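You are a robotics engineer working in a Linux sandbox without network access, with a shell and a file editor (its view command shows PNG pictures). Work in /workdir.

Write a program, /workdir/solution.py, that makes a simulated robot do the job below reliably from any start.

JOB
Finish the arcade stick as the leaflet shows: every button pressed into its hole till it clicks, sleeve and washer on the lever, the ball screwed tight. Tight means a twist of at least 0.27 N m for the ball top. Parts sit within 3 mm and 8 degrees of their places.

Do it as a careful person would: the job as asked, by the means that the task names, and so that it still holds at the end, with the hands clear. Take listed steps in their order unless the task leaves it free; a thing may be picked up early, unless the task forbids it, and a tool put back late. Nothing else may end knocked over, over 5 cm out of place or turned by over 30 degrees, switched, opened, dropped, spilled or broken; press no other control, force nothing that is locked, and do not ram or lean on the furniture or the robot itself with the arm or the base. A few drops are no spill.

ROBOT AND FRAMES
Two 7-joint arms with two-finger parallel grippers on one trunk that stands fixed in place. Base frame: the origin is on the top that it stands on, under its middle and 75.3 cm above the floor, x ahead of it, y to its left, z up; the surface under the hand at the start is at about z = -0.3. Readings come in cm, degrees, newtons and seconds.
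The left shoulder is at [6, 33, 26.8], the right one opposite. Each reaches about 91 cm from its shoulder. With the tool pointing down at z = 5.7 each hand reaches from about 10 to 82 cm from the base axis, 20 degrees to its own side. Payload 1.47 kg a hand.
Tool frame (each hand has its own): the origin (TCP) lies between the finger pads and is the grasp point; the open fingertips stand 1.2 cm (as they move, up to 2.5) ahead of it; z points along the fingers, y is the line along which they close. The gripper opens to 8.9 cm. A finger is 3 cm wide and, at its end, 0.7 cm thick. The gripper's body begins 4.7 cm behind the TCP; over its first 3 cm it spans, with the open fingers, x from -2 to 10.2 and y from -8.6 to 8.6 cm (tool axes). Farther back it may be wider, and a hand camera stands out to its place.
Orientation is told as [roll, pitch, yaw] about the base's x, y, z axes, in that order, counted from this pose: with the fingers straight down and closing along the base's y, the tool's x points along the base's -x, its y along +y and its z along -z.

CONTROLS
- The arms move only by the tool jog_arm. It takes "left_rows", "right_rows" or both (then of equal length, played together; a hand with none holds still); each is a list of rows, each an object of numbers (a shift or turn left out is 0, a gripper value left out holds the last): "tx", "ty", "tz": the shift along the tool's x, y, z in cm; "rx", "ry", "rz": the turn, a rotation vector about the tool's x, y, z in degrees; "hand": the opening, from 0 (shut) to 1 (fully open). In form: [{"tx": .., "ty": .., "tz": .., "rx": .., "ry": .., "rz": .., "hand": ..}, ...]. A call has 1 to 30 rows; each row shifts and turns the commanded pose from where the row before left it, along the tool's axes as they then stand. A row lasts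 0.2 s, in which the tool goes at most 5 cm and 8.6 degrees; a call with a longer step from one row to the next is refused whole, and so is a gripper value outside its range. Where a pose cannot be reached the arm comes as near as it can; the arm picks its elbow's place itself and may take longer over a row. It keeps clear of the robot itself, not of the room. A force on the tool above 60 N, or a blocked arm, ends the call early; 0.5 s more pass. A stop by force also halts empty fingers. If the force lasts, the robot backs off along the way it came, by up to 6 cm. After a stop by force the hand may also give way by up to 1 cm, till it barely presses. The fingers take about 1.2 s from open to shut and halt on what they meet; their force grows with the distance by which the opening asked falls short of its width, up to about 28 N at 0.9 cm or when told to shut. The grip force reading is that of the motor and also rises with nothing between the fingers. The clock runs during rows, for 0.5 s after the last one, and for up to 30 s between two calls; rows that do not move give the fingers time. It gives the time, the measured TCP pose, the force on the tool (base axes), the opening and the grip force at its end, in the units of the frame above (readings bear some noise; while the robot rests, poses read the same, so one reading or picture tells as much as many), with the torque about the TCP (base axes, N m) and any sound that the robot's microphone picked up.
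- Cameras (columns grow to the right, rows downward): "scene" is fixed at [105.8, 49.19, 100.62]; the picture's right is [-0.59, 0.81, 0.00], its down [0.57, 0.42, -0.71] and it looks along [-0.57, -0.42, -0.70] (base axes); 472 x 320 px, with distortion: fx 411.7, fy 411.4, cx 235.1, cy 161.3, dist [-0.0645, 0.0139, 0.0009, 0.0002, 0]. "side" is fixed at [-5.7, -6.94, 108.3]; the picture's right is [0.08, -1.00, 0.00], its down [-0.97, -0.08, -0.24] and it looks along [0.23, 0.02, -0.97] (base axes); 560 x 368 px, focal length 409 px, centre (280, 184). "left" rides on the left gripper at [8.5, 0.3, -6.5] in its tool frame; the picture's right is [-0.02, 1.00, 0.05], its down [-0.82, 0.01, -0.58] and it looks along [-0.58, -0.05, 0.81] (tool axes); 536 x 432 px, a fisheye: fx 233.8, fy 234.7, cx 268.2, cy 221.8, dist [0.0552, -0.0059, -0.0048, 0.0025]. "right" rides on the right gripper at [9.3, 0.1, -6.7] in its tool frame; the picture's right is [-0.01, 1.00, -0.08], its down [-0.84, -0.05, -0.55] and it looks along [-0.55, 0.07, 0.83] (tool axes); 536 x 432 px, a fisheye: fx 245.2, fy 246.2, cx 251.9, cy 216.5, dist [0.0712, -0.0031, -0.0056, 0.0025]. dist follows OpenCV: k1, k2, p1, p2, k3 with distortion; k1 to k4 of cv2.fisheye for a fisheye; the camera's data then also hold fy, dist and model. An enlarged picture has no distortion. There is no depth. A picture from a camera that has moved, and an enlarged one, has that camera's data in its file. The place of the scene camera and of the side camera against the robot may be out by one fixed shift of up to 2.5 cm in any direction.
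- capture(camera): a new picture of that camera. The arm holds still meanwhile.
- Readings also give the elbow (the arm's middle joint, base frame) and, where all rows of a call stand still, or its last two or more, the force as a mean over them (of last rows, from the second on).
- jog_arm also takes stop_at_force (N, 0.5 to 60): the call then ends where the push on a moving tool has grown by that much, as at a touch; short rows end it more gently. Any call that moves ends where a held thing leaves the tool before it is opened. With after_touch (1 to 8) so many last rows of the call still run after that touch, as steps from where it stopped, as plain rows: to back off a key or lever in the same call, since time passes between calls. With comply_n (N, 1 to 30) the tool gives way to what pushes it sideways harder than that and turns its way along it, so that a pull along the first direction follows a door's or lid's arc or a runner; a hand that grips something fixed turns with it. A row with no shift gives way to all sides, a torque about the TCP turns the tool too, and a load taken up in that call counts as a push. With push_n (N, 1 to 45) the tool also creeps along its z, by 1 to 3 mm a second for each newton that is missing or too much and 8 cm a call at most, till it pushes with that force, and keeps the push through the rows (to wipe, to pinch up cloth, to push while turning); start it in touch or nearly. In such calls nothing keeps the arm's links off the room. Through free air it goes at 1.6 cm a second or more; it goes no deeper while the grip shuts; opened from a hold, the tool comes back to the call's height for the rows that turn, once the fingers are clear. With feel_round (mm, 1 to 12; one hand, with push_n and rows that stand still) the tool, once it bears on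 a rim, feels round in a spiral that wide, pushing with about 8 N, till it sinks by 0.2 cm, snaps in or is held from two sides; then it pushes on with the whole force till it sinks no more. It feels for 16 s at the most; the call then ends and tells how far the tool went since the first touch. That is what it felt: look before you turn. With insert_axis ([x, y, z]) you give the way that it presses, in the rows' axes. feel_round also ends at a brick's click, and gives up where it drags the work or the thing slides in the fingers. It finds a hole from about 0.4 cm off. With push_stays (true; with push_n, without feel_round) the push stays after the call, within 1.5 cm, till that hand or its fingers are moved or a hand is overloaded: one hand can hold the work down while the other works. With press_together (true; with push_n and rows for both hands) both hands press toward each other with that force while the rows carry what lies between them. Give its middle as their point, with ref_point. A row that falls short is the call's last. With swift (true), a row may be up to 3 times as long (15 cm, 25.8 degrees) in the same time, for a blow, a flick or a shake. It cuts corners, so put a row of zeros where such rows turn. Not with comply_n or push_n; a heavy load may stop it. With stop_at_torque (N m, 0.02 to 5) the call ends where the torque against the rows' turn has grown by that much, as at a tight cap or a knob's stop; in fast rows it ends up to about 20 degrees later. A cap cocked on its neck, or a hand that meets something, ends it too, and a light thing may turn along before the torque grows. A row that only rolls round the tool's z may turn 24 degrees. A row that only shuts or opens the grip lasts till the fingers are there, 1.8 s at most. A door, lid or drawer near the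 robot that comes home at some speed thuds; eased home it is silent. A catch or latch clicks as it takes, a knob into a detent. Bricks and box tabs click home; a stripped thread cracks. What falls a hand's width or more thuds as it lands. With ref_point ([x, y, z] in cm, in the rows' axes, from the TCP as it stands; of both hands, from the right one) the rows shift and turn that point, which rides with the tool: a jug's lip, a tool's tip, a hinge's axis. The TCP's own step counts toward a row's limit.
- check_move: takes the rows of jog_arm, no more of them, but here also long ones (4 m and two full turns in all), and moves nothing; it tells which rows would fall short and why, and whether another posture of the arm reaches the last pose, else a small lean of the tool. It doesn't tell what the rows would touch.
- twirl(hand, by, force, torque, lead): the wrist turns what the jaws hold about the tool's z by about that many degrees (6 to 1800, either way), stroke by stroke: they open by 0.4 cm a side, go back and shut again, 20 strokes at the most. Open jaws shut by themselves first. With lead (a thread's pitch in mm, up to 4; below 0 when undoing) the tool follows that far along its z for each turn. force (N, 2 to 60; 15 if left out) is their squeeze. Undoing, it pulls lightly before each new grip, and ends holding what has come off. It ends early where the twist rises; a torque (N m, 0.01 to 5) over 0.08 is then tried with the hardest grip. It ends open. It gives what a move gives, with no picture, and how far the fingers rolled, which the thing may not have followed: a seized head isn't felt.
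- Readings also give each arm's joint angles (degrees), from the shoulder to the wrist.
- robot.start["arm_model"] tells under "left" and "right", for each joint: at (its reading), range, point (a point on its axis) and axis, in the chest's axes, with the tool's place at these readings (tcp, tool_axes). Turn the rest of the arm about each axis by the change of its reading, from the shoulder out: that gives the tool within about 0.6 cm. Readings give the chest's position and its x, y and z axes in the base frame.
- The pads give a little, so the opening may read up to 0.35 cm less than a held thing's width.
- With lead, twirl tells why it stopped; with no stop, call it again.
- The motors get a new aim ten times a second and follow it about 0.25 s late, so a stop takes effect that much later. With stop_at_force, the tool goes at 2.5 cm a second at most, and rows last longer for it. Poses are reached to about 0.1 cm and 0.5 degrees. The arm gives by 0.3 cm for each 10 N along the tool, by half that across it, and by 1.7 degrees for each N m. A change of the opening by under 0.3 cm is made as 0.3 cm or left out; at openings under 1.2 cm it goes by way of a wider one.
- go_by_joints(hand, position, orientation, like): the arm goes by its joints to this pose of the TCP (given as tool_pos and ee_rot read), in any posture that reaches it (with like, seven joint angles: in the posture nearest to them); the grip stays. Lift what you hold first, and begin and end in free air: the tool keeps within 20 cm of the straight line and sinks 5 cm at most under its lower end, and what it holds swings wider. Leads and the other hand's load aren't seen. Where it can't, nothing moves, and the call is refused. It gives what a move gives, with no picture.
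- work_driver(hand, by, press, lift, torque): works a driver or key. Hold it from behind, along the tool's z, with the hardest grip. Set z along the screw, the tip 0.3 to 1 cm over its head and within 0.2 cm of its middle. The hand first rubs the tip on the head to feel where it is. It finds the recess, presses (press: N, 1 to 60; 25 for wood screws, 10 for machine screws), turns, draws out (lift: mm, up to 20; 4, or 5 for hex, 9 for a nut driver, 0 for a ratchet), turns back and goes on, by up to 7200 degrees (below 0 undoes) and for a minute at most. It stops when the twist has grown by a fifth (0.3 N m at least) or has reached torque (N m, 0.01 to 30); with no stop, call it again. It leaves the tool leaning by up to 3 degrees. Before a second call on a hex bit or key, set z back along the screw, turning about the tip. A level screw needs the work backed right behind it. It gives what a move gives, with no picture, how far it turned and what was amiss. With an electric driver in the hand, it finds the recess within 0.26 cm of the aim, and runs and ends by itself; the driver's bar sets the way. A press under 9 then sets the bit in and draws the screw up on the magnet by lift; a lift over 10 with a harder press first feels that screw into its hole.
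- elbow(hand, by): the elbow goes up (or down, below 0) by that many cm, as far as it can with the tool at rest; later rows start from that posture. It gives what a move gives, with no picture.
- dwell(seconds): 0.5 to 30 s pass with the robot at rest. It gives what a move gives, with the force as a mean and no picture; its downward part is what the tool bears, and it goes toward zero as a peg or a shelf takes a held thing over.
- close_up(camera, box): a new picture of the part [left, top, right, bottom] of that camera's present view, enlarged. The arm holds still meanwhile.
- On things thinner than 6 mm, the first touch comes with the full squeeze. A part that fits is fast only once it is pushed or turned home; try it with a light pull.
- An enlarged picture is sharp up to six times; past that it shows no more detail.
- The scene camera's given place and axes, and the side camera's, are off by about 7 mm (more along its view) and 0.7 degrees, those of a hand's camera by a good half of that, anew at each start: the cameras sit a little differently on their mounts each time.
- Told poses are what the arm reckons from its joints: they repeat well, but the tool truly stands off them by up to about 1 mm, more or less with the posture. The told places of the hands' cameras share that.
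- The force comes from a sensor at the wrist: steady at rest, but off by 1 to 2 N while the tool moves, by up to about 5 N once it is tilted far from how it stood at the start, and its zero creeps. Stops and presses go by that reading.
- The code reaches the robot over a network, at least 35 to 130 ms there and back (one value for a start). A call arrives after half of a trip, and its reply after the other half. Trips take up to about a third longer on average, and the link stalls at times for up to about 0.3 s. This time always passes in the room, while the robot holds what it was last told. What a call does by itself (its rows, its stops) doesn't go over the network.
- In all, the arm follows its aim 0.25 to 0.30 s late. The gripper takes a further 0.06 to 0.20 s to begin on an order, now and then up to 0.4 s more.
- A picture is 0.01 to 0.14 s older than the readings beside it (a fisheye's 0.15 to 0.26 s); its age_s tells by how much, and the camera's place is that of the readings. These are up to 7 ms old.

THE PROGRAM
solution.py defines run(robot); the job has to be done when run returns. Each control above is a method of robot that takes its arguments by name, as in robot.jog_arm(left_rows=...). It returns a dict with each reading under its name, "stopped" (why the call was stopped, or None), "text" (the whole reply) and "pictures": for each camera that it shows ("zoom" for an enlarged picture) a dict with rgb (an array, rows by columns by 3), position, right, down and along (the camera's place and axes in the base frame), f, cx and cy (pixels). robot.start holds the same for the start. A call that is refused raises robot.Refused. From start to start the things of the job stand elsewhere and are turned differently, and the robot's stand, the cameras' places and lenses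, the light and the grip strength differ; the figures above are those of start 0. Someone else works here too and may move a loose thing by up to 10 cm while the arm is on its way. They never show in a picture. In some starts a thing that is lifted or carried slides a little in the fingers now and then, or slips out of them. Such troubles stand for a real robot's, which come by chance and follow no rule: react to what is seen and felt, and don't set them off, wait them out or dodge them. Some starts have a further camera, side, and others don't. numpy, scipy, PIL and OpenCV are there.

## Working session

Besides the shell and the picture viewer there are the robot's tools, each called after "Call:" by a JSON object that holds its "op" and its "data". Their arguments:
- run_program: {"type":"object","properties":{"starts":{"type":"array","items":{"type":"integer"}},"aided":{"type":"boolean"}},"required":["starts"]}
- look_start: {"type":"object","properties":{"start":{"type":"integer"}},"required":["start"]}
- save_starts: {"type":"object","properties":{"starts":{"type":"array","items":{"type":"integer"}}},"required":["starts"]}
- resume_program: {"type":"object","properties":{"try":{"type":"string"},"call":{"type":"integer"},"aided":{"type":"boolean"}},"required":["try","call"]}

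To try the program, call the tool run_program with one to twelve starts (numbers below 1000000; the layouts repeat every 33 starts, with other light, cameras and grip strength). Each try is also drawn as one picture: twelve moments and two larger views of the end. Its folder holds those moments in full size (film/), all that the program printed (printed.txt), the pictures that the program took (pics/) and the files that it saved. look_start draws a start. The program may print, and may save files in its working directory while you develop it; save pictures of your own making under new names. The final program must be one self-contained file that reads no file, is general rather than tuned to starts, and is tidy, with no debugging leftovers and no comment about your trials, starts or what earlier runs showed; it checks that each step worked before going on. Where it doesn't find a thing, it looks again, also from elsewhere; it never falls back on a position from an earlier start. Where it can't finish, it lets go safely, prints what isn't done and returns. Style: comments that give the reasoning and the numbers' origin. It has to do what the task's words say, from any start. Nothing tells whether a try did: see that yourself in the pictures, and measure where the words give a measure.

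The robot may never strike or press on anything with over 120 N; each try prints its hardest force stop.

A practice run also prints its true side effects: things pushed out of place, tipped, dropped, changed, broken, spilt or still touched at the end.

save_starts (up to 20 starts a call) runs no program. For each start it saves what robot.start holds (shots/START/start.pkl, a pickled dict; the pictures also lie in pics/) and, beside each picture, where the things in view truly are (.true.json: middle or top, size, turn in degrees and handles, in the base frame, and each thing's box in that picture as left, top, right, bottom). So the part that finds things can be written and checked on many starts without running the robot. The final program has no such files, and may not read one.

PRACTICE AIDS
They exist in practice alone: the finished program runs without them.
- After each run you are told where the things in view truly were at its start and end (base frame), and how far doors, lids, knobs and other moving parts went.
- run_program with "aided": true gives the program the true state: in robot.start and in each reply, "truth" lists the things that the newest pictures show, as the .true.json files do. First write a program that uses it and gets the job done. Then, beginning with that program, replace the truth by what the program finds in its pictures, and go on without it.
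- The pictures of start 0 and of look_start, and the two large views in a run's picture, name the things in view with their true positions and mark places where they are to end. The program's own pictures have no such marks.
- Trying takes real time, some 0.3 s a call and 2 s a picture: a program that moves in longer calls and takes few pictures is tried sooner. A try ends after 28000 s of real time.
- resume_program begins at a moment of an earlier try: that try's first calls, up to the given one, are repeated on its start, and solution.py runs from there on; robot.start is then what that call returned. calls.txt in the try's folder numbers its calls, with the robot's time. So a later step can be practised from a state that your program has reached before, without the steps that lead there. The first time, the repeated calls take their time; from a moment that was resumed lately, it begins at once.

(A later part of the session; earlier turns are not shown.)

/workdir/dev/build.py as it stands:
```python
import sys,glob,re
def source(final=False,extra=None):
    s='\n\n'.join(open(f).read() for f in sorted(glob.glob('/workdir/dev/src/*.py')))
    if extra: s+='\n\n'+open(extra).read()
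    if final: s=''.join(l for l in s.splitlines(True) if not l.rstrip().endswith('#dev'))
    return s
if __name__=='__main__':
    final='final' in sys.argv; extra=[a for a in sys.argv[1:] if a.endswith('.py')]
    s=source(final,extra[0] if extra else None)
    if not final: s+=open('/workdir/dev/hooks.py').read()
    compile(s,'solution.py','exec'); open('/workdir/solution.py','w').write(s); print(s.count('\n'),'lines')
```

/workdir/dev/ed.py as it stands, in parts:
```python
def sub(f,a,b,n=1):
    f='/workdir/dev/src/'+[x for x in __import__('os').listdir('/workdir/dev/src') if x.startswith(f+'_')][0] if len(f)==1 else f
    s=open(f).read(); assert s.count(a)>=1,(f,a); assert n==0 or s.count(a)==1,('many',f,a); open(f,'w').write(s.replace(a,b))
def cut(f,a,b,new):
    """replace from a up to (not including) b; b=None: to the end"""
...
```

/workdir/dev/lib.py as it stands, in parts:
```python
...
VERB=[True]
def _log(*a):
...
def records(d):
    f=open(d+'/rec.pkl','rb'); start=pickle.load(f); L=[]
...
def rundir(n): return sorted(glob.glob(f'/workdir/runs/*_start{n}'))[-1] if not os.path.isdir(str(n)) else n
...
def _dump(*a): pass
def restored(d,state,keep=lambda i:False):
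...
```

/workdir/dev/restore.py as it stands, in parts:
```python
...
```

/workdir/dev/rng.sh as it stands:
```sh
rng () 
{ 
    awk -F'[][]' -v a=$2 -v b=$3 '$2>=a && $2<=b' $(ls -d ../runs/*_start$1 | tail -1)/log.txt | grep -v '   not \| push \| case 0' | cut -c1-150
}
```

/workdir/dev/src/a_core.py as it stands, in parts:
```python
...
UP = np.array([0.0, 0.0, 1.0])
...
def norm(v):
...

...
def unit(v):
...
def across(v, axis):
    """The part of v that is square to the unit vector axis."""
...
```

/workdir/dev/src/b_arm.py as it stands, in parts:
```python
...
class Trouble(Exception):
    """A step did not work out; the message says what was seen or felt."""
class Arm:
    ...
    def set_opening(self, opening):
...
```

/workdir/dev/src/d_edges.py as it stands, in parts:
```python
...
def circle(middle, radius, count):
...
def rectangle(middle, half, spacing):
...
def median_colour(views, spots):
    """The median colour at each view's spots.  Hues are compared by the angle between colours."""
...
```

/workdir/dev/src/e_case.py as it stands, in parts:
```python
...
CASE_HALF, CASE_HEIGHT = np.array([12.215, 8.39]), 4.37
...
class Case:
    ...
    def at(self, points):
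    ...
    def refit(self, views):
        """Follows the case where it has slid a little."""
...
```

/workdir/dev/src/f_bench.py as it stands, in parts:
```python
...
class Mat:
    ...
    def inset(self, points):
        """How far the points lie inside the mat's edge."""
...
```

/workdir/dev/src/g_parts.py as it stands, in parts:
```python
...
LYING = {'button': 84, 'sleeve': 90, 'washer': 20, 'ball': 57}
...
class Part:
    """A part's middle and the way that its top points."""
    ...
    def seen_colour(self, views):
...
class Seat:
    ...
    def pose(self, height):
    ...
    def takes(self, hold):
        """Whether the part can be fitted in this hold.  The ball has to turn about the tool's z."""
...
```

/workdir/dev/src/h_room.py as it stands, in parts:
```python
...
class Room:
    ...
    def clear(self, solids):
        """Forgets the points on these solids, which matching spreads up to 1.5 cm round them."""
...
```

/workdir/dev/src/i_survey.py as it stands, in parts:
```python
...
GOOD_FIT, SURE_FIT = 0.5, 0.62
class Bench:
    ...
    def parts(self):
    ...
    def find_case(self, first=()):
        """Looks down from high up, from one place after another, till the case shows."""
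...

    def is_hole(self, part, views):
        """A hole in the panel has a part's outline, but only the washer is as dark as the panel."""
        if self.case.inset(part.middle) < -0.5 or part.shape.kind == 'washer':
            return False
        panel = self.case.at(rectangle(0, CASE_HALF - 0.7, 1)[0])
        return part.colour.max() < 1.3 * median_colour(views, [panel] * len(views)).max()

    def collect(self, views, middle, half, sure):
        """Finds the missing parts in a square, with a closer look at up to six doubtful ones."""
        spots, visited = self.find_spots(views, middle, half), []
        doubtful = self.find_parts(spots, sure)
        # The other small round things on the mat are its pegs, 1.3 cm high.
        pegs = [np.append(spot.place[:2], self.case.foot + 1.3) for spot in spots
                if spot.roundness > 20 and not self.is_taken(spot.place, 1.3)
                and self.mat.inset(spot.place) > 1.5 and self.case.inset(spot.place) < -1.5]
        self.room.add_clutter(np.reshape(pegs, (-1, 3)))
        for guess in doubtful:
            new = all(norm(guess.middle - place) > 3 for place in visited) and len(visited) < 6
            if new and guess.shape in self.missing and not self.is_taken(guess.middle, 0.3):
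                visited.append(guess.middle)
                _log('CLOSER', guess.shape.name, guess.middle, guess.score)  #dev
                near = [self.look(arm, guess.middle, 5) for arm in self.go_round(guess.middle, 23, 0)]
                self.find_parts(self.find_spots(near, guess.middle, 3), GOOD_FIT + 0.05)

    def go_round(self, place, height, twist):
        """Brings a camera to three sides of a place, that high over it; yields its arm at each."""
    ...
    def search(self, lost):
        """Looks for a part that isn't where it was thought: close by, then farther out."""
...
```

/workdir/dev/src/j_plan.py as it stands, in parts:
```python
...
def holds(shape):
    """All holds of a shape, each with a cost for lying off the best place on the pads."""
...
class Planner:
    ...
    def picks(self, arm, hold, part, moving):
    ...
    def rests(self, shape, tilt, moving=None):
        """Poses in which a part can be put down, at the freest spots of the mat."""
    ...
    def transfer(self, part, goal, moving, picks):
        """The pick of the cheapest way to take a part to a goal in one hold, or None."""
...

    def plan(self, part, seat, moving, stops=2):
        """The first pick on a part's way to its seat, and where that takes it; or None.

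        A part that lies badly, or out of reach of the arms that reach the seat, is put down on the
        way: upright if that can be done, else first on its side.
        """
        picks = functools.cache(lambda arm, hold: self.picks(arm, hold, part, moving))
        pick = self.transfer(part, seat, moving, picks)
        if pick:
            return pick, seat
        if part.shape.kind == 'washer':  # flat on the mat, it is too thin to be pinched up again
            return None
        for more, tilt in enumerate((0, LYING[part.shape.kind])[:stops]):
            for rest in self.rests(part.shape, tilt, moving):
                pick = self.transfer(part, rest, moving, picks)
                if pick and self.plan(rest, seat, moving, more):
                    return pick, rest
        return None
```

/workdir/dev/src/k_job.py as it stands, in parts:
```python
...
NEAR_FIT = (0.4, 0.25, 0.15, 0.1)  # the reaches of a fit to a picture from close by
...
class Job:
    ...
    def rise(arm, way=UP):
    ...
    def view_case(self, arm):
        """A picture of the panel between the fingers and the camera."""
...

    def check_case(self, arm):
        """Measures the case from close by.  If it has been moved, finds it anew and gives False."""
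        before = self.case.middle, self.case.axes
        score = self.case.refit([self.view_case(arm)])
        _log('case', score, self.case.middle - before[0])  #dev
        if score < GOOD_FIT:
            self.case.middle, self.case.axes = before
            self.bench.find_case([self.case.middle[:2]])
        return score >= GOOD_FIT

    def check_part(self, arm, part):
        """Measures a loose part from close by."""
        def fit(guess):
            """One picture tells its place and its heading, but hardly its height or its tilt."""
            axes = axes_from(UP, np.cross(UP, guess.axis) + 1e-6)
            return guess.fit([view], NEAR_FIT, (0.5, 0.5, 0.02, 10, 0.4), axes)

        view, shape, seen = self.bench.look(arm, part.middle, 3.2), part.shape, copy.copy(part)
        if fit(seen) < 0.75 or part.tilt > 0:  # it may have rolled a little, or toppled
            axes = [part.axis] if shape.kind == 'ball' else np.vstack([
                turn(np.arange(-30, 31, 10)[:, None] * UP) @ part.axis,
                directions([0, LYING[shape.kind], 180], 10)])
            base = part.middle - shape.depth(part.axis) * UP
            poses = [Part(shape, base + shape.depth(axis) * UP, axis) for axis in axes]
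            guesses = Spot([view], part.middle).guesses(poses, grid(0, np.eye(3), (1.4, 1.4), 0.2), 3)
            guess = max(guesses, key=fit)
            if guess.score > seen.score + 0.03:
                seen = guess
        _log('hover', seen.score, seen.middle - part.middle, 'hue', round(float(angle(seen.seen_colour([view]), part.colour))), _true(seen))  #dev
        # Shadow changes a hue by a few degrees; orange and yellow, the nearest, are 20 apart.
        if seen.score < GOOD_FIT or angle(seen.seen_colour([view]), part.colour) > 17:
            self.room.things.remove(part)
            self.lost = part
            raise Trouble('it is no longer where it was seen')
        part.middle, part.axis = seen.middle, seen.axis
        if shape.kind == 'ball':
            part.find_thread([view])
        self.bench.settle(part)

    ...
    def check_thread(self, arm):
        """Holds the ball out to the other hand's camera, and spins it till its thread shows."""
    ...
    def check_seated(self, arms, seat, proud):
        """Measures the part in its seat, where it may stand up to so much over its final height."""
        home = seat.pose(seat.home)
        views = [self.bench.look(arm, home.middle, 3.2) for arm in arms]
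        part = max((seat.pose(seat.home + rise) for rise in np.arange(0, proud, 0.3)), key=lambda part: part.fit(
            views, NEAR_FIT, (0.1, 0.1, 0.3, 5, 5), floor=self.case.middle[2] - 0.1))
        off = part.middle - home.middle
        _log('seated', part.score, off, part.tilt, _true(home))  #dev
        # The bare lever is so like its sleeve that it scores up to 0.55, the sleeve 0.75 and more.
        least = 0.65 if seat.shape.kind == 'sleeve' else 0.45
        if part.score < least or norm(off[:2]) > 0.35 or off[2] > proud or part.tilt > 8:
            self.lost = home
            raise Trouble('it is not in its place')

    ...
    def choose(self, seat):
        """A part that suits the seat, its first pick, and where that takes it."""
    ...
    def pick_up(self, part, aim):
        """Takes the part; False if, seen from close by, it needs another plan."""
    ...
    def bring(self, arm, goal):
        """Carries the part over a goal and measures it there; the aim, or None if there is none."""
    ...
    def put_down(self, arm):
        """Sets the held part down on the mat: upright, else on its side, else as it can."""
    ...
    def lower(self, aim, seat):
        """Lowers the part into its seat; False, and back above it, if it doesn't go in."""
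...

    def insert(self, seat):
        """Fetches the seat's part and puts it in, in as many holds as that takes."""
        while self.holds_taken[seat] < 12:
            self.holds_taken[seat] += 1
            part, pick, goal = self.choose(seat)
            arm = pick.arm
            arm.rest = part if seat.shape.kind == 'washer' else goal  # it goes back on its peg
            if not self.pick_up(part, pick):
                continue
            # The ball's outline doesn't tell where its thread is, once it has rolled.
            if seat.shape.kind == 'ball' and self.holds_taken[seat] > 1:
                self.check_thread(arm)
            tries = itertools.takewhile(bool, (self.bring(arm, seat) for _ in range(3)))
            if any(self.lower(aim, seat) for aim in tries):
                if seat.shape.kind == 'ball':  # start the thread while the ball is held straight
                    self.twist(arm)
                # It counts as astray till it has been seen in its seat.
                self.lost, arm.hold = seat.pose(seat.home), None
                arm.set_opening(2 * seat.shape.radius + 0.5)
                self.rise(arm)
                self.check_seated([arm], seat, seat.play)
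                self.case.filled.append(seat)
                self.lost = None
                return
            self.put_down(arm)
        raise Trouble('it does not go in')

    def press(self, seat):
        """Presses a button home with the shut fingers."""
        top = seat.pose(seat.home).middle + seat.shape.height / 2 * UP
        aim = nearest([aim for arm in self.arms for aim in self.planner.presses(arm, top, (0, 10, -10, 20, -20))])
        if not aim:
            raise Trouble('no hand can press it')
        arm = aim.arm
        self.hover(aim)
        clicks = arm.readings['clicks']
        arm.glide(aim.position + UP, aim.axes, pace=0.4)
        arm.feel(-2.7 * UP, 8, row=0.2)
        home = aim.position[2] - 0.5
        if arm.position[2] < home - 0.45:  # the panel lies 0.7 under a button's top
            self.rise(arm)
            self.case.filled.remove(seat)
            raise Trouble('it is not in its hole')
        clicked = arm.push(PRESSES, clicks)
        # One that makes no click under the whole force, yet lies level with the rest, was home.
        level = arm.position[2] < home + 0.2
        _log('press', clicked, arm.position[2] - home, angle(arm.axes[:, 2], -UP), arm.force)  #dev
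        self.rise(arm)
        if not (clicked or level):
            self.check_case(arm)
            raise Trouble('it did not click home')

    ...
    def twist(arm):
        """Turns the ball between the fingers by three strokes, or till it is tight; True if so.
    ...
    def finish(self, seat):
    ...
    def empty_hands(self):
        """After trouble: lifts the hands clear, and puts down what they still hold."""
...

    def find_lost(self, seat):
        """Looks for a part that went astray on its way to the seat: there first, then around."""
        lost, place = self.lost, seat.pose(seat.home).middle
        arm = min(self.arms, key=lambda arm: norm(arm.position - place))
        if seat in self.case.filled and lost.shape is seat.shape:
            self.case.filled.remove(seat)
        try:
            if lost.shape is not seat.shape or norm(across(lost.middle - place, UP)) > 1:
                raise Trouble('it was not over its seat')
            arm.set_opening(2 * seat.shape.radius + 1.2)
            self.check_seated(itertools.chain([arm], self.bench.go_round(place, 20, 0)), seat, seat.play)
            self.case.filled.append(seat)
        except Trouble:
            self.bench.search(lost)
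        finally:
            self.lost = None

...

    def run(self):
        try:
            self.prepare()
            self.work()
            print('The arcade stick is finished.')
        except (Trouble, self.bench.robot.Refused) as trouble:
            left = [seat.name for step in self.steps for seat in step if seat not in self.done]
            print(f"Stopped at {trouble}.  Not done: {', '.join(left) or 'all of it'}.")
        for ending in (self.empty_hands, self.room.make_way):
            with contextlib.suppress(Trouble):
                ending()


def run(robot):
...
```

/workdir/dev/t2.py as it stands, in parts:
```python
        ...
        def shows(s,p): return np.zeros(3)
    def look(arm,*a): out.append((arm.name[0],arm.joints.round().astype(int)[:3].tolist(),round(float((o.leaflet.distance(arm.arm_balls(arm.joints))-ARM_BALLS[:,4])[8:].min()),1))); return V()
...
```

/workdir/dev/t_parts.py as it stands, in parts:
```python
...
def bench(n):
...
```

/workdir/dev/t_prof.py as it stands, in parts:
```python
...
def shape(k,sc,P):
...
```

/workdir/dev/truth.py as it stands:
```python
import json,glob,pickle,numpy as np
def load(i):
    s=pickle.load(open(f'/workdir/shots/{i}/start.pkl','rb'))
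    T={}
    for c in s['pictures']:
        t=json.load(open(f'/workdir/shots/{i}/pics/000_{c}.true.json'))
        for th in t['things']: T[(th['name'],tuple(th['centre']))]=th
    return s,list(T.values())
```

```bash
cd /workdir/dev; export OMP_NUM_THREADS=1; cat > t1.py <<'E'
from lib import *
start,L=records(rundir(48)); print(len(L)); 
for c in range(len(L)-4,len(L)+1):
    name,k,r,dt,where=L[c-1]; print(c,name,where[-5:],round(dt,1),r.get('time_s'))
E
python3 t1.py; cat pics.py; . ./rng.sh; rng 92 165 380 | grep -v found | head -50; grep -h real ../runs/026*/log.txt | head -0; free -g; cat /sys/fs/cgroup/memory.max; cat t_parts.py
```

```text
186
182 jog_arm ['touch_panel', 'rise', 'glide', 'jog', 'call'] 2.2 182.9
183 go_by_joints ['hover', 'make_way', 'travel', 'swing', 'call'] 3.3 186.7
184 jog_arm ['make_way', 'travel', 'glide', 'jog', 'call'] 1.1 188.0
185 jog_arm ['touch_panel', 'hover', 'set_opening', 'jog', 'call'] 1.7 190.1
186 go_by_joints ['touch_panel', 'hover', 'travel', 'swing', 'call'] 2.8 193.1
from lib import *
d=rundir(sys.argv[1]); K=[int(a) for a in sys.argv[2:]]
start,L=records(d); ims=[]
for i,(name,k,r,dt,w) in enumerate(L):
    if (i+1 in K or not K) and name in('capture','close_up') and i>1:
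        im=list(decode(r)['pictures'].values())[0]['rgb'][...,::-1]; s=int(os.environ.get('S',380)); f=s/max(im.shape[:2]); im=cv2.resize(im,None,fx=f,fy=f,interpolation=cv2.INTER_AREA)
        im=(255*(im/255.)**0.7).astype('u1'); c=np.zeros((s,s,3),'u1'); c[:im.shape[0],:im.shape[1]]=im; cv2.putText(c,str(i+1),(4,16),0,.5,(0,255,0)); ims.append(c)
C=int(os.environ.get('C',4)); ims+=[ims[0]*0]*(-len(ims)%C)
cv2.imwrite('m.png',np.vstack([np.hstack(ims[i:i+C]) for i in range(0,len(ims),C)]))
[168] thread 0.0 [0.0, 0.0, 1.0]
[190] touched [0.05, 0.1]
[190] recalibrated 0.08 0.94 [41.54, -19.34, 5.19] 99.2 [0.31, 0.01, -0.22, -0.44, -0.11, -0.15] [-0.1, 0.03, 0.32, -0.38, -0.2, 0.07]
[190] PICK small button right [67.43, -7.27, 2.13] 0.0 lam 0.0 cost 0.6
[196] hover 0.91 [-0.1, -0.06, 0.03] hue 4 ERR [-0.07, -0.02, 0.06] tilt 0/0
[199] gripped -0.01 [0.2, 0.2, 0.6]
[203] hold 0.85 [-0.0, 0.0, -0.02] ERR [-0.1, 0.01, -0.05] tilt 0/0
[206] lowered 0 0.69 [-0.02, 0.06, 0.46] [0.5, -0.1, 0.1]
[207] lowered 0.5 0.69 [-0.51, -0.08, -0.27] [-1.2, -0.9, 5.5]
[210] seated 0.99 [-0.33, -0.14, 0.51] 1.48 ERR [0.53, 0.11, -0.14] tilt 0/0
[210] TROUBLE small button 1 it is not in its place
[221] seated 0.98 [-0.52, -0.06, 0.23] 0.54 ERR [0.53, 0.11, -0.14] tilt 0/0
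[262] PICK small button left [19.78, -28.73, 2.13] 0.0 lam 22.5 cost 5.07
[268] hover 0.72 [0.02, 0.03, 0.02] hue 1 ERR [-0.0, 0.0, 0.04] tilt 2/0
[271] gripped 0.02 [-0.5, 0.4, 0.5]
[276] hold 0.66 [-0.06, -0.02, -0.01] ERR [-0.07, -0.02, -0.1] tilt 0/0
[279] lowered 0 0.69 [0.02, 0.01, 1.65] [-0.4, 0.5, 0.6]
[281] hold 0.74 [0.08, 0.01, -0.01] ERR [0.01, 0.02, -0.13] tilt 0/0
[284] lowered 0 0.69 [0.09, 0.02, 1.62] [-0.7, 0.5, 0.7]
[286] hold 0.75 [-0.04, 0.02, -0.01] ERR [-0.04, -0.06, -0.11] tilt 0/0
[289] lowered 0 0.69 [-0.04, -0.05, 1.65] [-0.7, 0.3, 0.7]
[294] hold 0.67 [0.04, -0.02, -0.0] ERR [0.03, 0.05, -0.06] tilt 0/0
[294] PUT [23.11, -38.4, 2.16] 0.0 4.95
[297] down [0.03, -0.06, 0.04] [-0.7, 0.2, 1.2]
[300] hover 0.73 [-0.04, 0.01, 0.02] hue 4 ERR [0.01, 0.05, 0.09] tilt 1/0
[300] PICK small button left [35.37, -17.82, 6.49] 0.0 lam 0.0 cost 0.0
[303] hover 0.41 [1.06, -0.32, -0.0] hue 7 ERR [1.03, -0.23, 1.68] tilt 9/0
[303] TROUBLE small button 1 it is no longer where it was seen
[315] seated 0.98 [-0.12, 0.05, 0.21] 0.38 ERR [0.1, -0.0, -0.13] tilt 0/0
[325] press True 0.09 0.4 [0.3, 0.1, 0.1]
[326] DONE small button 1 402.2
[326] PICK small button left [26.62, -17.51, 2.13] 0.0 lam 0.0 cost 0.64
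[331] hover 0.86 [-0.01, -0.05, 0.02] hue 7 ERR [0.01, -0.05, 0.05] tilt 1/0
[334] gripped -0.01 [-0.6, 0.8, 0.1]
[338] hold 0.8 [-0.03, -0.01, -0.01] ERR [-0.07, -0.03, -0.03] tilt 0/1
[341] lowered 0 0.69 [0.01, -0.03, 0.48] [-0.7, 0.2, 0.3]
[342] lowered 0.5 0.69 [-0.07, 0.01, -0.38] [-1.1, 0.2, 1.2]
[345] seated 0.97 [0.13, 0.08, 0.39] 0.61 ERR [-0.04, 0.03, -0.13] tilt 0/0
[354] press True 0.09 0.0 [-0.6, 1.0, 0.6]
[355] DONE small button 2 455.1
[355] PICK small button left [50.61, -5.04, 2.13] 0.0 lam 0.0 cost 0.02
[359] hover 0.87 [-0.01, 0.02, 0.03] hue 5 ERR [-0.0, 0.08, 0.05] tilt 0/0
[362] gripped -0.08 [-0.8, 0.5, 0.8]
[367] hold 0.84 [0.01, 0.02, -0.02] ERR [-0.05, -0.05, -0.01] tilt 0/0
[370] lowered 0 0.69 [0.06, 0.01, 0.51] [-0.5, 0.5, 1.0]
[371] lowered 0.5 0.69 [-0.38, 0.31, -0.23] [-2.0, -2.3, -0.3]
[374] seated 0.97 [-0.38, 0.08, 0.42] 0.64 ERR [0.38, -0.21, -0.13] tilt 0/0
[374] TROUBLE small button 3 it is not in its place
               total        used        free      shared  buff/cache   available
Mem:               3           0           3           0           0           3
Swap:              0           0           0
from lib import *
def survey_views(n):
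    s,A,V=recorded(n,lambda i:i<175); b=Bench.__new__(Bench); b.arms=A; b.room=Room(A); b.case=Case()
    V=[v for v in V if ('survey' in v.where or 'picture' in v.where) and 'glance' not in v.where and 'collect' not in v.where]; F=[v for v in V if v.bend is not None]
    k=0
    while not b.case.search(F[k:k+1],F[k].eye,(50,50)): k+=1
    F=F[k+1:]; Z=[v for v in V if v.bend is None]; return s,b,F,Z
def bench(n):
    s,b,F,Z=survey_views(n); b.go_round=lambda *a,**k: []; b.understand(list(zip(F[::2],F[1::2])),Z); return s,b,F,Z
if __name__=='__main__':
  import lib
  for n in sys.argv[1:]:
    lines=[]; lib._log=lambda *a: lines.append(a); t=time.time(); s,b,F,Z=bench(n); T={(t['name'],tuple(np.round(np.array(t['centre'][:2])/3))):t for v in F for t in v.truth or [] if kind(t)!='case'}.values() or [t for t in load(int(n)%33)[1] if kind(t)!='case']
    print(n,'time',round(time.time()-t),[(a[0],round(float(a[2] if a[0]=='calibrated' else a[1]),2)) for a in lines if a[0] in('calibrated','mat','plan','thread')],len(b.parts),'clutter',b.room.clutter.n); o=[]
    for t in T:
        q=min(b.parts,key=lambda q:norm(q.middle-t['centre'])); e=norm(q.middle-t['centre']); o.append((round(q.score,2),kind(t)[:2]))
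        if e>.35 or kind(t) not in q.shape.name or abs(q.tilt-t['tilt'])>5: print('   OFF',t['name'],t['centre'],t['tilt'],q.shape.name,q.middle,round(q.tilt),[(a[1],a[2][:6],round(a[4]),round(float(a[5]),2)) for a in lines if a[0]=='   not' and norm(a[3]-t['centre'])<1.5])
    print('  ',*['%s%.2f'%(k,x) for x,k in sorted(o)[:6]]); print('   not:',[(a[1],a[2][:6],a[3].round().astype(int).tolist(),round(float(a[5]),2)) for a in sorted([a for a in lines if a[0]=='   not'],key=lambda a:-a[5])[:4]])cat: /sys/fs/cgroup/memory.max: No such file or directory
```

```bash
cd /workdir/dev; export OMP_NUM_THREADS=1; . ./rng.sh; rng 45 540 640 | grep -v thread; rng 64 575 600; cat t_plan.py; cat > t1.py <<'E'
from lib import *
job,_=restored(56,551); P=job.planner; part=job.bench.parts[0]; print(part.middle,part.axis)
for nm,pp in (('there',part),)+tuple((r.middle.round(),r) for t in(150,57) for r in P.rests(part.shape,t,part)[:(4 if t>100 else 7)]):
  for arm in job.arms:
    out=[]
    for c,h in holds(part.shape):
        if c in(0,1):
            a=P.picks(arm,h,pp,part)
            if a: out.append(round(float(np.degrees(np.arctan2(-h.axis[0],-h.axis[2])))))
    out=sorted(set(out)); print(nm,round(pp.tilt),arm.name,[(min(s),max(s)) for s in ([o for o in out if o<0],[o for o in out if o>=0]) if s])
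E
python3 t1.py
```

```text
[540] gripped -0.21 [0.0, -0.1, 0.4]
[545] hold 0.83 [-0.02, -0.02, -0.01] ERR [-0.09, -0.02, 0.08] tilt 0/0
[549] lowered 0 2.38 [-0.04, 0.01, -0.04] [-0.1, -0.5, 0.2]
[552] seated 0.78 [-0.02, 0.08, 0.15] 0.25 ERR [0.07, -0.13, -0.09] tilt 0/0
[552] DONE washer 814.6
[552] PICK ball left [42.53, 44.37, 0.8] 124.16 lam 90.0 cost 4.66
[556] hover 0.94 [-0.1, 0.08, -0.02] hue 6 ERR [0.03, -0.05, -0.01] tilt 124/123
[559] gripped -0.04 [-0.2, -0.6, 0.6]
[564] hold 0.95 [0.09, 0.03, 0.02] ERR [0.06, 0.04, 0.06] tilt 57/56
[564] PUT [54.64, -13.55, 1.87] 57.0 5.78
[567] down [0.06, -0.02, -0.04] [-0.4, 0.3, 2.4]
[570] hover 0.95 [-0.06, 0.36, -0.04] hue 1 ERR [0.04, -0.01, 0.03] tilt 57/54
[570] PICK ball right [54.64, -13.21, 1.87] 57.06 lam 30.0 cost 3.26
[576] hover 0.9 [-0.01, -0.07, 0.02] hue 6 ERR [0.03, -0.08, 0.09] tilt 57/54
[579] gripped -0.04 [0.6, 1.0, 0.0]
[587] SHOWN 0.85 8.37 ERR [-0.03, -0.24, 0.1] tilt 83/81
[592] hold 0.97 [-0.03, -0.01, -0.02] ERR [0.03, 0.04, -0.18] tilt 0/1
[592] PUT [54.64, -13.55, 1.75] 0.0 5.2
[595] down [0.05, -0.01, 0.16] [-0.9, 0.5, 0.2]
[598] hover 0.91 [0.03, -0.06, 0.03] hue 4 ERR [-0.07, 0.08, -0.02] tilt 0/0
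[598] PICK ball left [54.73, -13.62, 1.75] 0.0 lam 0.0 cost 0.0
[603] hover 0.96 [0.03, -0.12, -0.02] hue 1 ERR [-0.04, -0.04, -0.06] tilt 0/0
[606] gripped -0.08 [-0.2, -0.7, 0.3]
[614] SHOWN 0.96 1.07 ERR [-0.18, -0.03, -0.16] tilt 56/55
[619] hold 0.96 [-0.0, -0.0, 0.01] ERR [-0.01, 0.03, 0.08] tilt 0/0
[622] lowered 0 0.62 [-0.03, -0.01, 0.42] [-0.3, -0.4, -0.1]
[623] lowered 0.5 0.62 [-0.12, 0.04, -0.02] [-0.1, -0.3, 1.3]
[624] twirl None 170.0 2 [58.18, 1.94, 10.41] [8.0, 37.0, 29.0, 91.0, -20.0, 57.0, -78.0]
[626] twirl None 170.0 2 [58.02, 1.78, 10.43] [8.0, 37.0, 29.0, 91.0, -19.0, 57.0, -78.0]
[628] twirl None 170.0 2 [58.11, 1.91, 10.42] [9.0, 37.0, 28.0, 91.0, -19.0, 57.0, -78.0]
[631] seated 0.98 [-0.04, 0.05, 0.28] 0.0 ERR [0.05, -0.1, -0.37] tilt 0/0
[639] twirl None 170.0 2 [58.1, 1.9, 10.39] [7.0, 37.0, 30.0, 91.0, -21.0, 58.0, -76.0]
[576] hold 0.82 [-0.0, 0.01, 0.0] ERR [0.13, -0.02, -0.07] tilt 0/1
[579] lowered 0 2.39 [0.07, 0.05, 1.31] [0.0, -0.3, 0.9]
[580] lowered 0.5 2.39 [-0.13, 0.05, -0.58] [-0.1, -0.5, 0.7]
[583] seated 0.75 [-0.11, 0.06, -0.03] 2.18 ERR [0.11, -0.05, 0.11] tilt 0/0
[583] DONE washer 823.0
[583] PICK ball left [53.97, 58.07, 0.93] 0.0 lam 15.0 cost 7.67
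[588] hover 0.91 [-0.03, 0.02, -0.01] hue 1 ERR [0.03, -0.01, 0.03] tilt 0/0
[588] thread 0.0 [0.0, 0.0, 1.0]
[591] gripped -0.01 [0.2, -0.3, -0.1]
[596] hold 0.98 [-0.04, -0.01, 0.01] ERR [-0.06, -0.01, 0.04] tilt 0/1
[596] PUT [60.73, 0.46, 2.04] 0.0 1.57
[599] down [0.07, 0.02, -0.14] [0.7, -0.7, -0.6]
from t_parts import *
import lib
def cached(n):
    f=f'/tmp/bench{n}.pkl'
    st=glob.glob(f'/workdir/runs/*_start{n}/state*.pkl')
    if st and not os.path.exists(f): f=min(st,key=lambda p:(-int(p.split('/')[3][:3]),int(p.split('state')[1][:-4])))
    if not os.path.exists(f):
        VERB[0]=False; s,b,F,Z=bench(n); VERB[0]=True
        pickle.dump(dict(case=(b.case.middle,b.case.axes,b.case.scale),mat=b.mat.__dict__,leaf=b.leaflet.__dict__,col=b.colours,table=b.room.table,cl=b.room.clutter.data,parts=[(p.shape.name,p.middle,p.axis,p.colour) for p in b.parts]),open(f,'wb'))
    d=pickle.load(open(f,'rb')); m=Mock(int(n)%33); b=Bench(m); b.case.middle,b.case.axes,b.case.scale=d['case']; b.mat=Mat.__new__(Mat); b.mat.__dict__=d['mat']; b.leaflet=Leaflet.__new__(Leaflet); b.leaflet.__dict__=d['leaf']
    b.colours=d['col']; b.room.table=d['table']; b.room.clutter=cKDTree(d['cl']); b.shapes=kit_shapes(b.case.scale); b.room.things=[b.mat,b.case,b.leaflet]
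    for nm,mi,ax,c in d['parts']:
        p=Part(b.shapes[nm],mi,ax if angle(ax,UP)>7 else UP); p.colour=c; b.room.things.append(p)
    b.room.free_shoulders(b.leaflet,0)
    return b
if __name__=='__main__':
  for n in sys.argv[1:]:
    b=cached(n); P=Planner(b); print('start',n)
    seats=[Seat(str(i),b.case,b.shapes['small button' if i<4 else 'large button'],HOLES[i],b.colours[i]) for i in range(12)]+[Seat(k,b.case,b.shapes[k],LEVER) for k in('sleeve','washer','ball')]
    for s in seats:
        c=[p for p in b.parts if p.shape is s.shape]; p=max(c,key=lambda p:0 if s.colour is None else p.colour@s.colour); t=time.time(); r=P.plan(p,s,p)
        if r is None: print('  ',s.name,'NONE',p.middle,round(p.tilt),'%.1fs'%(time.time()-t))
        else:
            a,g=r; e=nearest(P.places(a.arm,a.hold,g,p))
            if g is not s or a.cost+e.cost>5 or time.time()-t>3 or a.hold.tilt<179: print('  ',s.name,p.middle.round(),round(p.tilt),a.arm.name,'lam',round(180-a.hold.tilt),(a.hold.middle+p.shape.waist*a.hold.axis),'cost %.1f %.1f'%(a.cost,e.cost),'lean',round(angle(a.axes[:,2],-UP)),'->','seat' if g is s else (g.middle.round(),round(g.tilt)),'%.1fs'%(time.time()-t))
        b.room.things.remove(p); b.case.filled.append(s)
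[69.98 13.59  2.11] [-0.49 -0.04 -0.87]
there 150 left [(-158, -128), (112, 158)]
there 150 right [(112, 135)]
[ 52. -16.   2.] 150 left [(-180, -120), (128, 172)]
[ 52. -16.   2.] 150 right [(-165, -112), (105, 165)]
[ 52. -16.   2.] 150 left [(-165, -128), (105, 165)]
[ 52. -16.   2.] 150 right [(-180, -135), (105, 172)]
[ 52. -16.   2.] 150 left [(-165, -105), (105, 165)]
[ 52. -16.   2.] 150 right [(-180, -105), (105, 172)]
[ 52. -16.   2.] 150 left [(-180, -128), (128, 172)]
[ 52. -16.   2.] 150 right [(-180, -105), (90, 172)]
[ 52. -16.   2.] 57 left [(-105, -38), (38, 98)]
[ 52. -16.   2.] 57 right [(-105, -22), (7, 90)]
[ 52. -16.   2.] 57 left [(-90, -30), (7, 90)]
[ 52. -16.   2.] 57 right [(-120, -30), (7, 98)]
[ 52. -16.   2.] 57 left [(-68, -38), (15, 68)]
[ 52. -16.   2.] 57 right [(-112, -38), (15, 90)]
[ 52. -16.   2.] 57 left [(-68, -30), (30, 68)]
[ 52. -16.   2.] 57 right [(-112, -15), (7, 90)]
[ 52. -16.   2.] 57 left [(-90, -15), (0, 90)]
[ 52. -16.   2.] 57 right [(-68, -45), (45, 90)]
[ 52. -16.   2.] 57 left [(-98, -38), (38, 75)]
[ 52. -16.   2.] 57 right [(-98, -15), (0, 75)]
[ 52. -16.   2.] 57 left [(-90, -53), (53, 82)]
[ 52. -16.   2.] 57 right [(-112, -30), (0, 82)]
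```

```bash
cd /workdir/dev; export OMP_NUM_THREADS=1; cat > t1.py <<'E'
from lib import *
VERB[0]=False
for n in (69,72,42,45,50,52,64,65,92):
    job,V=restored(n,0,lambda i:150<i<200); V=[v for v in V if 'touch_panel' in v.where]; out=[]
    for v in V:
        for seat in job.seats.values():
            home=seat.pose(seat.home)
            if v.shows(circle(home.middle,2,12)[0]).mean()<.8: continue
            part = max((seat.pose(seat.home + rise) for rise in np.arange(0, seat.play, 0.3)), key=lambda part: part.fit([v], NEAR_FIT, (0.1, 0.1, 0.3, 5, 5), floor=job.case.middle[2] - 0.1))
            off=part.middle-home.middle; part.colour=part.seen_colour([v])
            if norm(off[:2])<.35 and off[2]<seat.play and part.tilt<8: out.append((round(float(part.score),2),seat.shape.name[:6],round(float(off[2]),1),int(job.bench.is_hole(part,[v]))))
    print(n,sorted(out)[::-1][:5],max([o for o in out if o[1]=='washer'],default=0),max([o for o in out if o[1]=='ball'],default=0))
E
python3 t1.py; grep -h 'seated 0.5[57]' -B2 ../runs/02[456]*/log.txt | cut -c1-120; grep -l 'seated 0.5[57]' ../runs/02[456]*/log.txt
```

```text
69 [(0.84, 'large ', -0.3, 1), (0.8, 'large ', -0.3, 1), (0.79, 'large ', -0.3, 1), (0.78, 'large ', -0.3, 1), (0.77, 'large ', -0.3, 1)] (0.05, 'washer', 0.2, 0) (0.08, 'ball', 0.1, 1)
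72 [(0.82, 'large ', -0.3, 1), (0.8, 'large ', -0.3, 1), (0.76, 'small ', -0.3, 1), (0.76, 'large ', -0.3, 1), (0.75, 'large ', -0.3, 1)] (0.07, 'washer', 0.3, 0) (0.11, 'ball', 0.0, 1)
42 [(0.86, 'large ', -0.4, 1), (0.82, 'large ', -0.3, 1), (0.78, 'large ', -0.3, 1), (0.77, 'small ', -0.3, 1), (0.77, 'large ', -0.3, 1)] (0.08, 'washer', -0.1, 0) (0.09, 'ball', 0.6, 1)
45 [(0.78, 'large ', -0.3, 1), (0.72, 'large ', -0.2, 1), (0.7, 'large ', -0.2, 1), (0.7, 'large ', -0.3, 1), (0.69, 'large ', -0.2, 1)] 0 (0.13, 'ball', 0.3, 1)
50 [(0.83, 'large ', -0.3, 1), (0.8, 'large ', -0.3, 1), (0.79, 'large ', -0.3, 1), (0.77, 'large ', -0.3, 1), (0.76, 'large ', -0.3, 1)] (0.07, 'washer', -0.1, 0) (0.1, 'ball', 0.1, 1)
52 [(0.83, 'large ', -0.3, 1), (0.79, 'large ', -0.3, 1), (0.78, 'large ', -0.3, 1), (0.76, 'small ', -0.3, 1), (0.75, 'large ', -0.3, 1)] (0.06, 'washer', 0.1, 0) (0.24, 'ball', 0.6, 1)
64 [(0.99, 'small ', -0.4, 1), (0.9, 'large ', -0.3, 1), (0.85, 'large ', -0.3, 1), (0.84, 'large ', -0.3, 1), (0.82, 'small ', -0.3, 1)] (0.08, 'washer', -0.1, 0) 0
65 [(0.85, 'large ', -0.3, 1), (0.81, 'large ', -0.3, 1), (0.8, 'large ', -0.3, 1), (0.78, 'small ', -0.3, 1), (0.77, 'large ', -0.3, 1)] (0.09, 'washer', 0.1, 0) (0.3, 'ball', 0.6, 1)
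92 [(0.81, 'large ', -0.3, 1), (0.75, 'large ', -0.3, 1), (0.75, 'large ', -0.3, 1), (0.75, 'large ', -0.3, 1), (0.74, 'large ', -0.3, 1)] (0.07, 'washer', 0.3, 0) (0.1, 'ball', 0.6, 1)
[330] case 0.72 [-0.26, 0.13, 0.13]
[332] lowered 0 0.71 [-0.01, -0.05, 0.12] [-0.8, -0.3, 2.7]
[335] seated 0.55 [0.07, -0.08, 1.42] 6.53 ERR [-0.14, -0.32, -1.25] tilt 0/32
[335] TROUBLE upper button 2 it is not in its place
[348] seated 0.57 [0.05, 0.29, 1.19] 13.87 ERR [-0.14, -0.32, -1.25] tilt 0/32
--
[580] case 0.79 [-0.0, -0.0, 0.01]
[583] lowered 0 2.39 [-0.03, -0.04, -0.05] [-0.8, 0.7, -0.6]
[586] seated 0.57 [-0.09, 0.09, 0.06] 0.1 ERR [0.06, -0.13, 0.09] tilt 0/0
../runs/024_start37/log.txt
../runs/026_start51/log.txt
```

```bash
cd /workdir/dev; export OMP_NUM_THREADS=1; cat > t1.py <<'E'
from lib import *
VERB[0]=False
def ratio(job,part,v):
    panel = job.case.at(rectangle(0, CASE_HALF - 0.7, 1)[0]); a=part.seen_colour([v]).max(); b=median_colour([v],[panel]).max()
    ring=circle(np.append(part.middle[:2],job.case.middle[2]),part.shape.radius+0.25,24)[0]
    return round(float(a/max(b,1)),1),round(float(a/max(median_colour([v],[ring]).max(),1)),1)
for n in (69,72,42,45,50,52,64,65):
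    start,L=records(rundir(n)); K=[i+1 for i,l in enumerate(L) if 'check_seated' in l[4] and l[0]=='close_up' or 'touch_panel' in l[4]]; del L
    job,V=restored(n,0,lambda i:i in K); out=[]; emp=[]
    for v in V:
        if 'touch_panel' in v.where:
            emp+=[ratio(job,s.pose(s.home+h),v) for s in list(job.seats.values())[:12] for h in(-.3,.3) if v.shows(circle(s.pose(s.home).middle,2,12)[0]).mean()>.8]; continue
        seat=min(job.seats.values(),key=lambda s:norm((s.pose(0).middle-v.tool[0])[:2]))
        if seat.shape.kind=='button': out.append(ratio(job,seat.pose(seat.home+.3),v))
    print(n,sorted(o[0] for o in out)[:3],sorted(o[1] for o in out)[:4],'empty',np.max(emp,axis=0))
E
python3 t1.py
```

```text
69 [0.8, 1.2, 1.4] [1.0, 1.2, 1.4, 1.4] empty [0.6 0.6]
72 [1.0, 1.0, 1.7] [0.9, 1.0, 1.1, 1.4] empty [0.8 0.7]
42 [0.9, 1.4, 1.4] [1.1, 1.1, 1.5, 1.7] empty [0.8 0.6]
45 [1.1, 1.2, 1.2] [1.0, 1.3, 1.3, 1.6] empty [0.8 0.7]
50 [1.0, 1.0, 1.3] [1.1, 1.1, 1.3, 1.5] empty [0.9 0.6]
52 [0.9, 1.0, 1.2] [0.9, 1.2, 1.2, 1.4] empty [0.8 0.6]
64 [0.7, 1.1, 1.6] [0.9, 1.2, 1.2, 1.5] empty [0.8 0.7]
65 [0.9, 1.1, 1.3] [0.9, 1.0, 1.1, 1.4] empty [0.8 0.7]
```

```bash
cd /workdir/dev; export OMP_NUM_THREADS=1; python3 - <<'E'
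s=open('t1.py').read()
s=s.replace("    return round(float(a/max(b,1)),1),round(float(a/max(median_colour([v],[ring]).max(),1)),1)","    c=part.seen_colour([v]); p=median_colour([v],[ring]); return round(float(c.max()/p.max()),1),round(float(norm(across(c,unit(p)))/norm(p)),2)")
s=s.replace("sorted(o[0] for o in out)[:3],sorted(o[1] for o in out)[:4]","sorted(out)[:3],sorted(out,key=lambda o:o[1])[:4]")
open('t1.py','w').write(s)
E
python3 t1.py
```

```text
69 [(1.0, 0.26), (1.2, 0.3), (1.4, 0.42)] [(2.0, 0.13), (2.3, 0.22), (1.0, 0.26), (1.2, 0.3)] empty [0.6  0.02]
72 [(0.9, 0.13), (1.0, 0.2), (1.1, 0.16)] [(1.6, 0.07), (0.9, 0.13), (1.1, 0.16), (2.6, 0.17)] empty [0.7  0.03]
42 [(1.1, 0.33), (1.1, 0.35), (1.5, 0.51)] [(1.8, 0.11), (1.9, 0.22), (1.1, 0.33), (1.1, 0.35)] empty [0.6  0.04]
45 [(1.0, 0.25), (1.3, 0.38), (1.3, 0.39)] [(1.7, 0.06), (2.2, 0.13), (1.0, 0.25), (1.3, 0.38)] empty [0.7  0.03]
50 [(1.1, 0.25), (1.1, 0.31), (1.3, 0.38)] [(2.3, 0.08), (2.7, 0.19), (1.1, 0.25), (1.1, 0.31)] empty [0.6  0.03]
52 [(0.9, 0.22), (1.2, 0.27), (1.2, 0.33)] [(1.7, 0.08), (2.1, 0.14), (0.9, 0.22), (1.2, 0.27)] empty [0.6  0.02]
64 [(0.9, 0.22), (1.2, 0.27), (1.2, 0.36)] [(1.8, 0.04), (2.3, 0.2), (0.9, 0.22), (1.2, 0.27)] empty [0.7  0.04]
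65 [(0.9, 0.21), (1.0, 0.25), (1.1, 0.33)] [(2.4, 0.16), (2.0, 0.2), (0.9, 0.21), (1.0, 0.25)] empty [0.7  0.03]
```

```bash
cd /workdir/dev; export OMP_NUM_THREADS=1; cat > /tmp/e.py <<'E'
import sys; sys.path.insert(0,'/workdir/dev')
from ed import *
cut('i','''    def is_hole(self''','''    def collect(''','''    def is_hole(self, part, views):
        """A hole in the panel has a part's outline, but only the washer is as dark and grey."""
        if self.case.inset(part.middle) < -0.5 or part.shape.kind == 'washer':
            return False
        ring = circle(np.append(part.middle[:2], self.case.middle[2]), part.shape.radius + 0.25, 24)
        panel, colour = median_colour(views, [ring[0]] * len(views)), part.seen_colour(views)
        # Against the panel, holes are up to 0.7 as bright and 0.04 off its grey.  Green buttons in
        # shadow are 0.9 as bright but 0.13 off, and white ones at least 1.6 as bright.
        return (colour.max() < 1.2 * panel.max()
                and norm(across(colour, unit(panel))) < 0.08 * norm(panel))

''')
cut('k','''    def check_case(self, arm):''','''    def check_part(''','''    def follow_case(self, arm):
        """Measures the case from close by; False if it isn't about where it was."""
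        before = self.case.middle, self.case.axes
        score = self.case.refit([self.view_case(arm)])
        _log('case', score, self.case.middle - before[0])  #dev
        if score < GOOD_FIT:
            self.case.middle, self.case.axes = before
        return score >= GOOD_FIT

    def check_case(self, arm):
        """Measures the case.  If it has been moved away, finds it anew and gives False."""
        if self.follow_case(arm):
            return True
        self.bench.find_case([self.case.middle[:2]])
        return False

''')
cut('k','''        home = seat.pose(seat.home)
        views = [self.bench.look(arm, home.middle, 3.2) for arm in arms]''','''        off = part.middle - home.middle''','''        def fit(part):
            doubts = 0.1, 0.1, 0.3, 5, 5
            return part.fit(views, NEAR_FIT, doubts, floor=self.case.middle[2] - 0.1)

        views = []
        for arm in arms:
            self.follow_case(arm)  # feeling for a hole may drag it along
            views.append(self.bench.look(arm, seat.pose(seat.home).middle, 3.2))
        home = seat.pose(seat.home)
        part = max((seat.pose(seat.home + rise) for rise in np.arange(0, proud, 0.3)), key=fit)
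''')
sub('k','''        if part.score < least or norm(off[:2]) > 0.35 or off[2] > proud or part.tilt > 8:
''','''        if (part.score < least or norm(off[:2]) > 0.35 or off[2] > proud or part.tilt > 8
                or self.bench.is_hole(part, views)):
''')
cut('k','''    def insert(self, seat):''','''    def press(self, seat):''','''    def let_go(self, arm, seat):
        """Leaves the part that has been lowered into its seat, and looks that it stays there."""
        if seat.shape.kind == 'ball':  # start the thread while the ball is held straight
            self.twist(arm)
        self.lost, arm.hold = seat.pose(seat.home), None  # till it has been seen in its seat
        arm.set_opening(2 * seat.shape.radius + 0.5)
        self.rise(arm)
        self.check_seated([arm], seat, seat.play)
        self.case.filled.append(seat)
        self.lost = None

    def insert(self, seat):
        """Fetches the seat's part and puts it in, in as many holds as that takes."""
        while self.holds_taken[seat] < 15:
            self.holds_taken[seat] += 1
            part, pick, goal = self.choose(seat)
            arm = pick.arm
            arm.rest = part if seat.shape.kind == 'washer' else goal  # it goes back on its peg
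            if not self.pick_up(part, pick):
                continue
            # The ball's outline doesn't tell where its thread is, once it has rolled.
            if seat.shape.kind == 'ball' and self.holds_taken[seat] > 1:
                self.check_thread(arm)
            for _ in range(3):
                aim = self.bring(arm, seat)
                if not aim:
                    break
                if self.lower(aim, seat):
                    self.let_go(arm, seat)
                    return
            self.put_down(arm)
            if aim:
                break
        raise Trouble('it does not go in')

''')
cut('k','''    def find_lost(self, seat):''','''    def run(self):''','''    def recover(self, seat):
        """After trouble: looks whether the seat has its part after all, else where that has got to."""
        self.empty_hands()
        lost, place = self.lost, seat.pose(seat.home).middle
        elsewhere = lost and (lost.shape is not seat.shape or norm((lost.middle - place)[:2]) > 1)
        if not elsewhere:
            if seat in self.case.filled:
                self.case.filled.remove(seat)
            with contextlib.suppress(Trouble):
                self.check_seated(self.bench.go_round(place, 20, 0), seat, seat.play)
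                self.case.filled.append(seat)
                lost = None
        self.lost = None
        if lost:
            self.bench.search(lost)

    def work(self):
        """Takes the steps in their order.  A seat that gives trouble is tried up to six times."""
        for seat in itertools.chain(*self.steps):
            for tries in range(1, 7):
                try:
                    if tries > 1:
                        self.recover(seat)
                    self.finish(seat)
                    break
                except Trouble as trouble:
                    _log('TROUBLE', seat.name, trouble); _dump(self)  #dev
                    if tries == 6:
                        raise Trouble(f'{seat.name}: {trouble}') from trouble
                    if self.last_aim and not self.lost:
                        self.planner.shunned.append(self.last_aim)
            self.planner.shunned.clear()

''')
cut('j','''    def plan(self, part, seat, moving, stops=2):''',None,'''    def plan(self, part, seat, moving, stops=3):
        """The first pick on a part's way to its seat, and where that takes it; or None.

        A part that lies badly, or out of reach of the arms that reach the seat, is put down on the
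        way: upright if that can be done, else first on its side.  One that is upside down may
        before that have to go where the hand can lean far; the ball is turned part way meanwhile.
        """
        picks = functools.cache(lambda arm, hold: self.picks(arm, hold, part, moving))
        pick, kind = self.transfer(part, seat, moving, picks), part.shape.kind
        if pick:
            return pick, seat
        if kind == 'washer':  # flat on the mat, it is too thin to be pinched up again
            return None
        tilts = [0, LYING[kind]] + [105 if kind == 'ball' else 180] * bool(part.tilt > 100)
        for more, tilt in enumerate(tilts[:stops]):
            for rest in self.rests(part.shape, tilt, moving):
                pick = self.transfer(part, rest, moving, picks)
                if pick and self.plan(rest, seat, moving, more):
                    return pick, rest
        return None
''')
E
python3 /tmp/e.py; python3 build.py; cat > t1.py <<'E'
from lib import *
job,_=restored(56,551); P=job.planner; b=job.bench; part=b.parts[0]
def chain(part,seat):
    for k in range(5):
        t=time.time(); r=P.plan(part,seat,part)
        if not r: print('  NONE',round(time.time()-t)); return
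        a,g=r; print('  ',a.arm.name,round(180-a.hold.tilt),round(a.cost,1),'seat' if g is seat else (g.middle.round(),round(g.tilt)),round(time.time()-t))
        if g is seat: return
        part=g
b.room.things.remove(part); chain(part,job.seats['ball'])
chain(Part(part.shape,np.array([75,25,1.2]),-UP),job.seats['ball'])
b.case.filled=b.case.filled[:9]
chain(Part(b.shapes['large button'],np.array([70,13.6,1.9]),-UP),job.seats['lower button 2'])
E
timeout 560 python3 t1.py
```

```text
2378 lines
```

```bash
cd /workdir/dev; export OMP_NUM_THREADS=1; cat > t2.py <<'E'
from lib import *
import cProfile,pstats
job,_=restored(56,551); P=job.planner; b=job.bench; part=b.parts[0]; seat=job.seats['ball']
picks = functools.cache(lambda arm, hold: P.picks(arm, hold, part, part))
def f():
  for tilt in (57,105):
    R=P.rests(part.shape,tilt,part); print(len(R),[r.middle.round()[:2].tolist() for r in R[::7 if tilt<90 else 8]])
    for r in R[:8]:
        t=time.time(); p=P.transfer(part,r,part,picks); print(tilt,r.axis,p and round(p.cost,1),round(time.time()-t,1),flush=True)
cProfile.run('f()','/tmp/prof'); pstats.Stats('/tmp/prof').sort_stats('cumtime').print_stats(12)
E
timeout 500 python3 t2.py | cut -c1-150
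```

```text
42 [[52.0, -16.0], [51.0, 29.0], [63.0, -16.0], [47.0, -9.0], [60.0, 27.0], [70.0, -14.0]]
57 [0.84 0.   0.54] None 15.8
57 [0.52 0.66 0.54] None 1.9
57 [-0.19  0.82  0.54] None 1.4
57 [-0.76  0.36  0.54] None 1.2
57 [-0.76 -0.36  0.54] None 1.4
57 [-0.19 -0.82  0.54] None 2.9
57 [ 0.52 -0.66  0.54] None 2.9
57 [0.84 0.   0.54] None 2.6
48 [[52.0, -16.0], [51.0, 29.0], [63.0, -16.0], [47.0, -9.0], [60.0, 27.0], [70.0, -14.0]]
105 [ 0.97  0.   -0.26] 0.9 1.1
105 [ 0.68  0.68 -0.26] 0.9 0.8
105 [ 0.    0.97 -0.26] 4.4 0.5
105 [-0.68  0.68 -0.26] 4.4 0.3
105 [-0.97  0.   -0.26] 4.4 0.4
105 [-0.68 -0.68 -0.26] 4.4 0.6
105 [-0.   -0.97 -0.26] 4.4 0.9
105 [ 0.68 -0.68 -0.26] 4.4 1.3
Wed Jan  6 06:07:58 2027    /tmp/prof

         21314248 function calls (21314176 primitive calls) in 36.242 seconds

   Ordered by: cumulative time
   List reduced from 242 to 12 due to restriction <12>

   ncalls  tottime  percall  cumtime  percall filename:lineno(function)
        1    0.000    0.000   36.242   36.242 {built-in method builtins.exec}
        1    0.000    0.000   36.242   36.242 <string>:1(<module>)
        1    0.000    0.000   36.242   36.242 /workdir/dev/t2.py:5(f)
       16    0.042    0.003   36.225    2.264 /tmp/sol_10280.py:1774(transfer)
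     1834    0.284    0.000   35.819    0.020 /tmp/sol_10280.py:1696(aims)
     1767    4.579    0.003   22.858    0.013 /tmp/sol_10280.py:1163(gaps)
     1314    0.007    0.000   22.847    0.017 /tmp/sol_10280.py:1731(places)
      520    0.001    0.000   12.987    0.025 /workdir/dev/t2.py:4(<lambda>)
      520    0.007    0.000   12.986    0.025 /tmp/sol_10280.py:1727(picks)
     3536    3.839    0.001   11.559    0.003 /tmp/sol_10280.py:1151(distance)
     1834    1.950    0.001   11.298    0.006 /tmp/sol_10280.py:213(inverse)
   592928    0.384    0.000    7.334    0.000 /tmp/sol_10280.py:33(norm)
```

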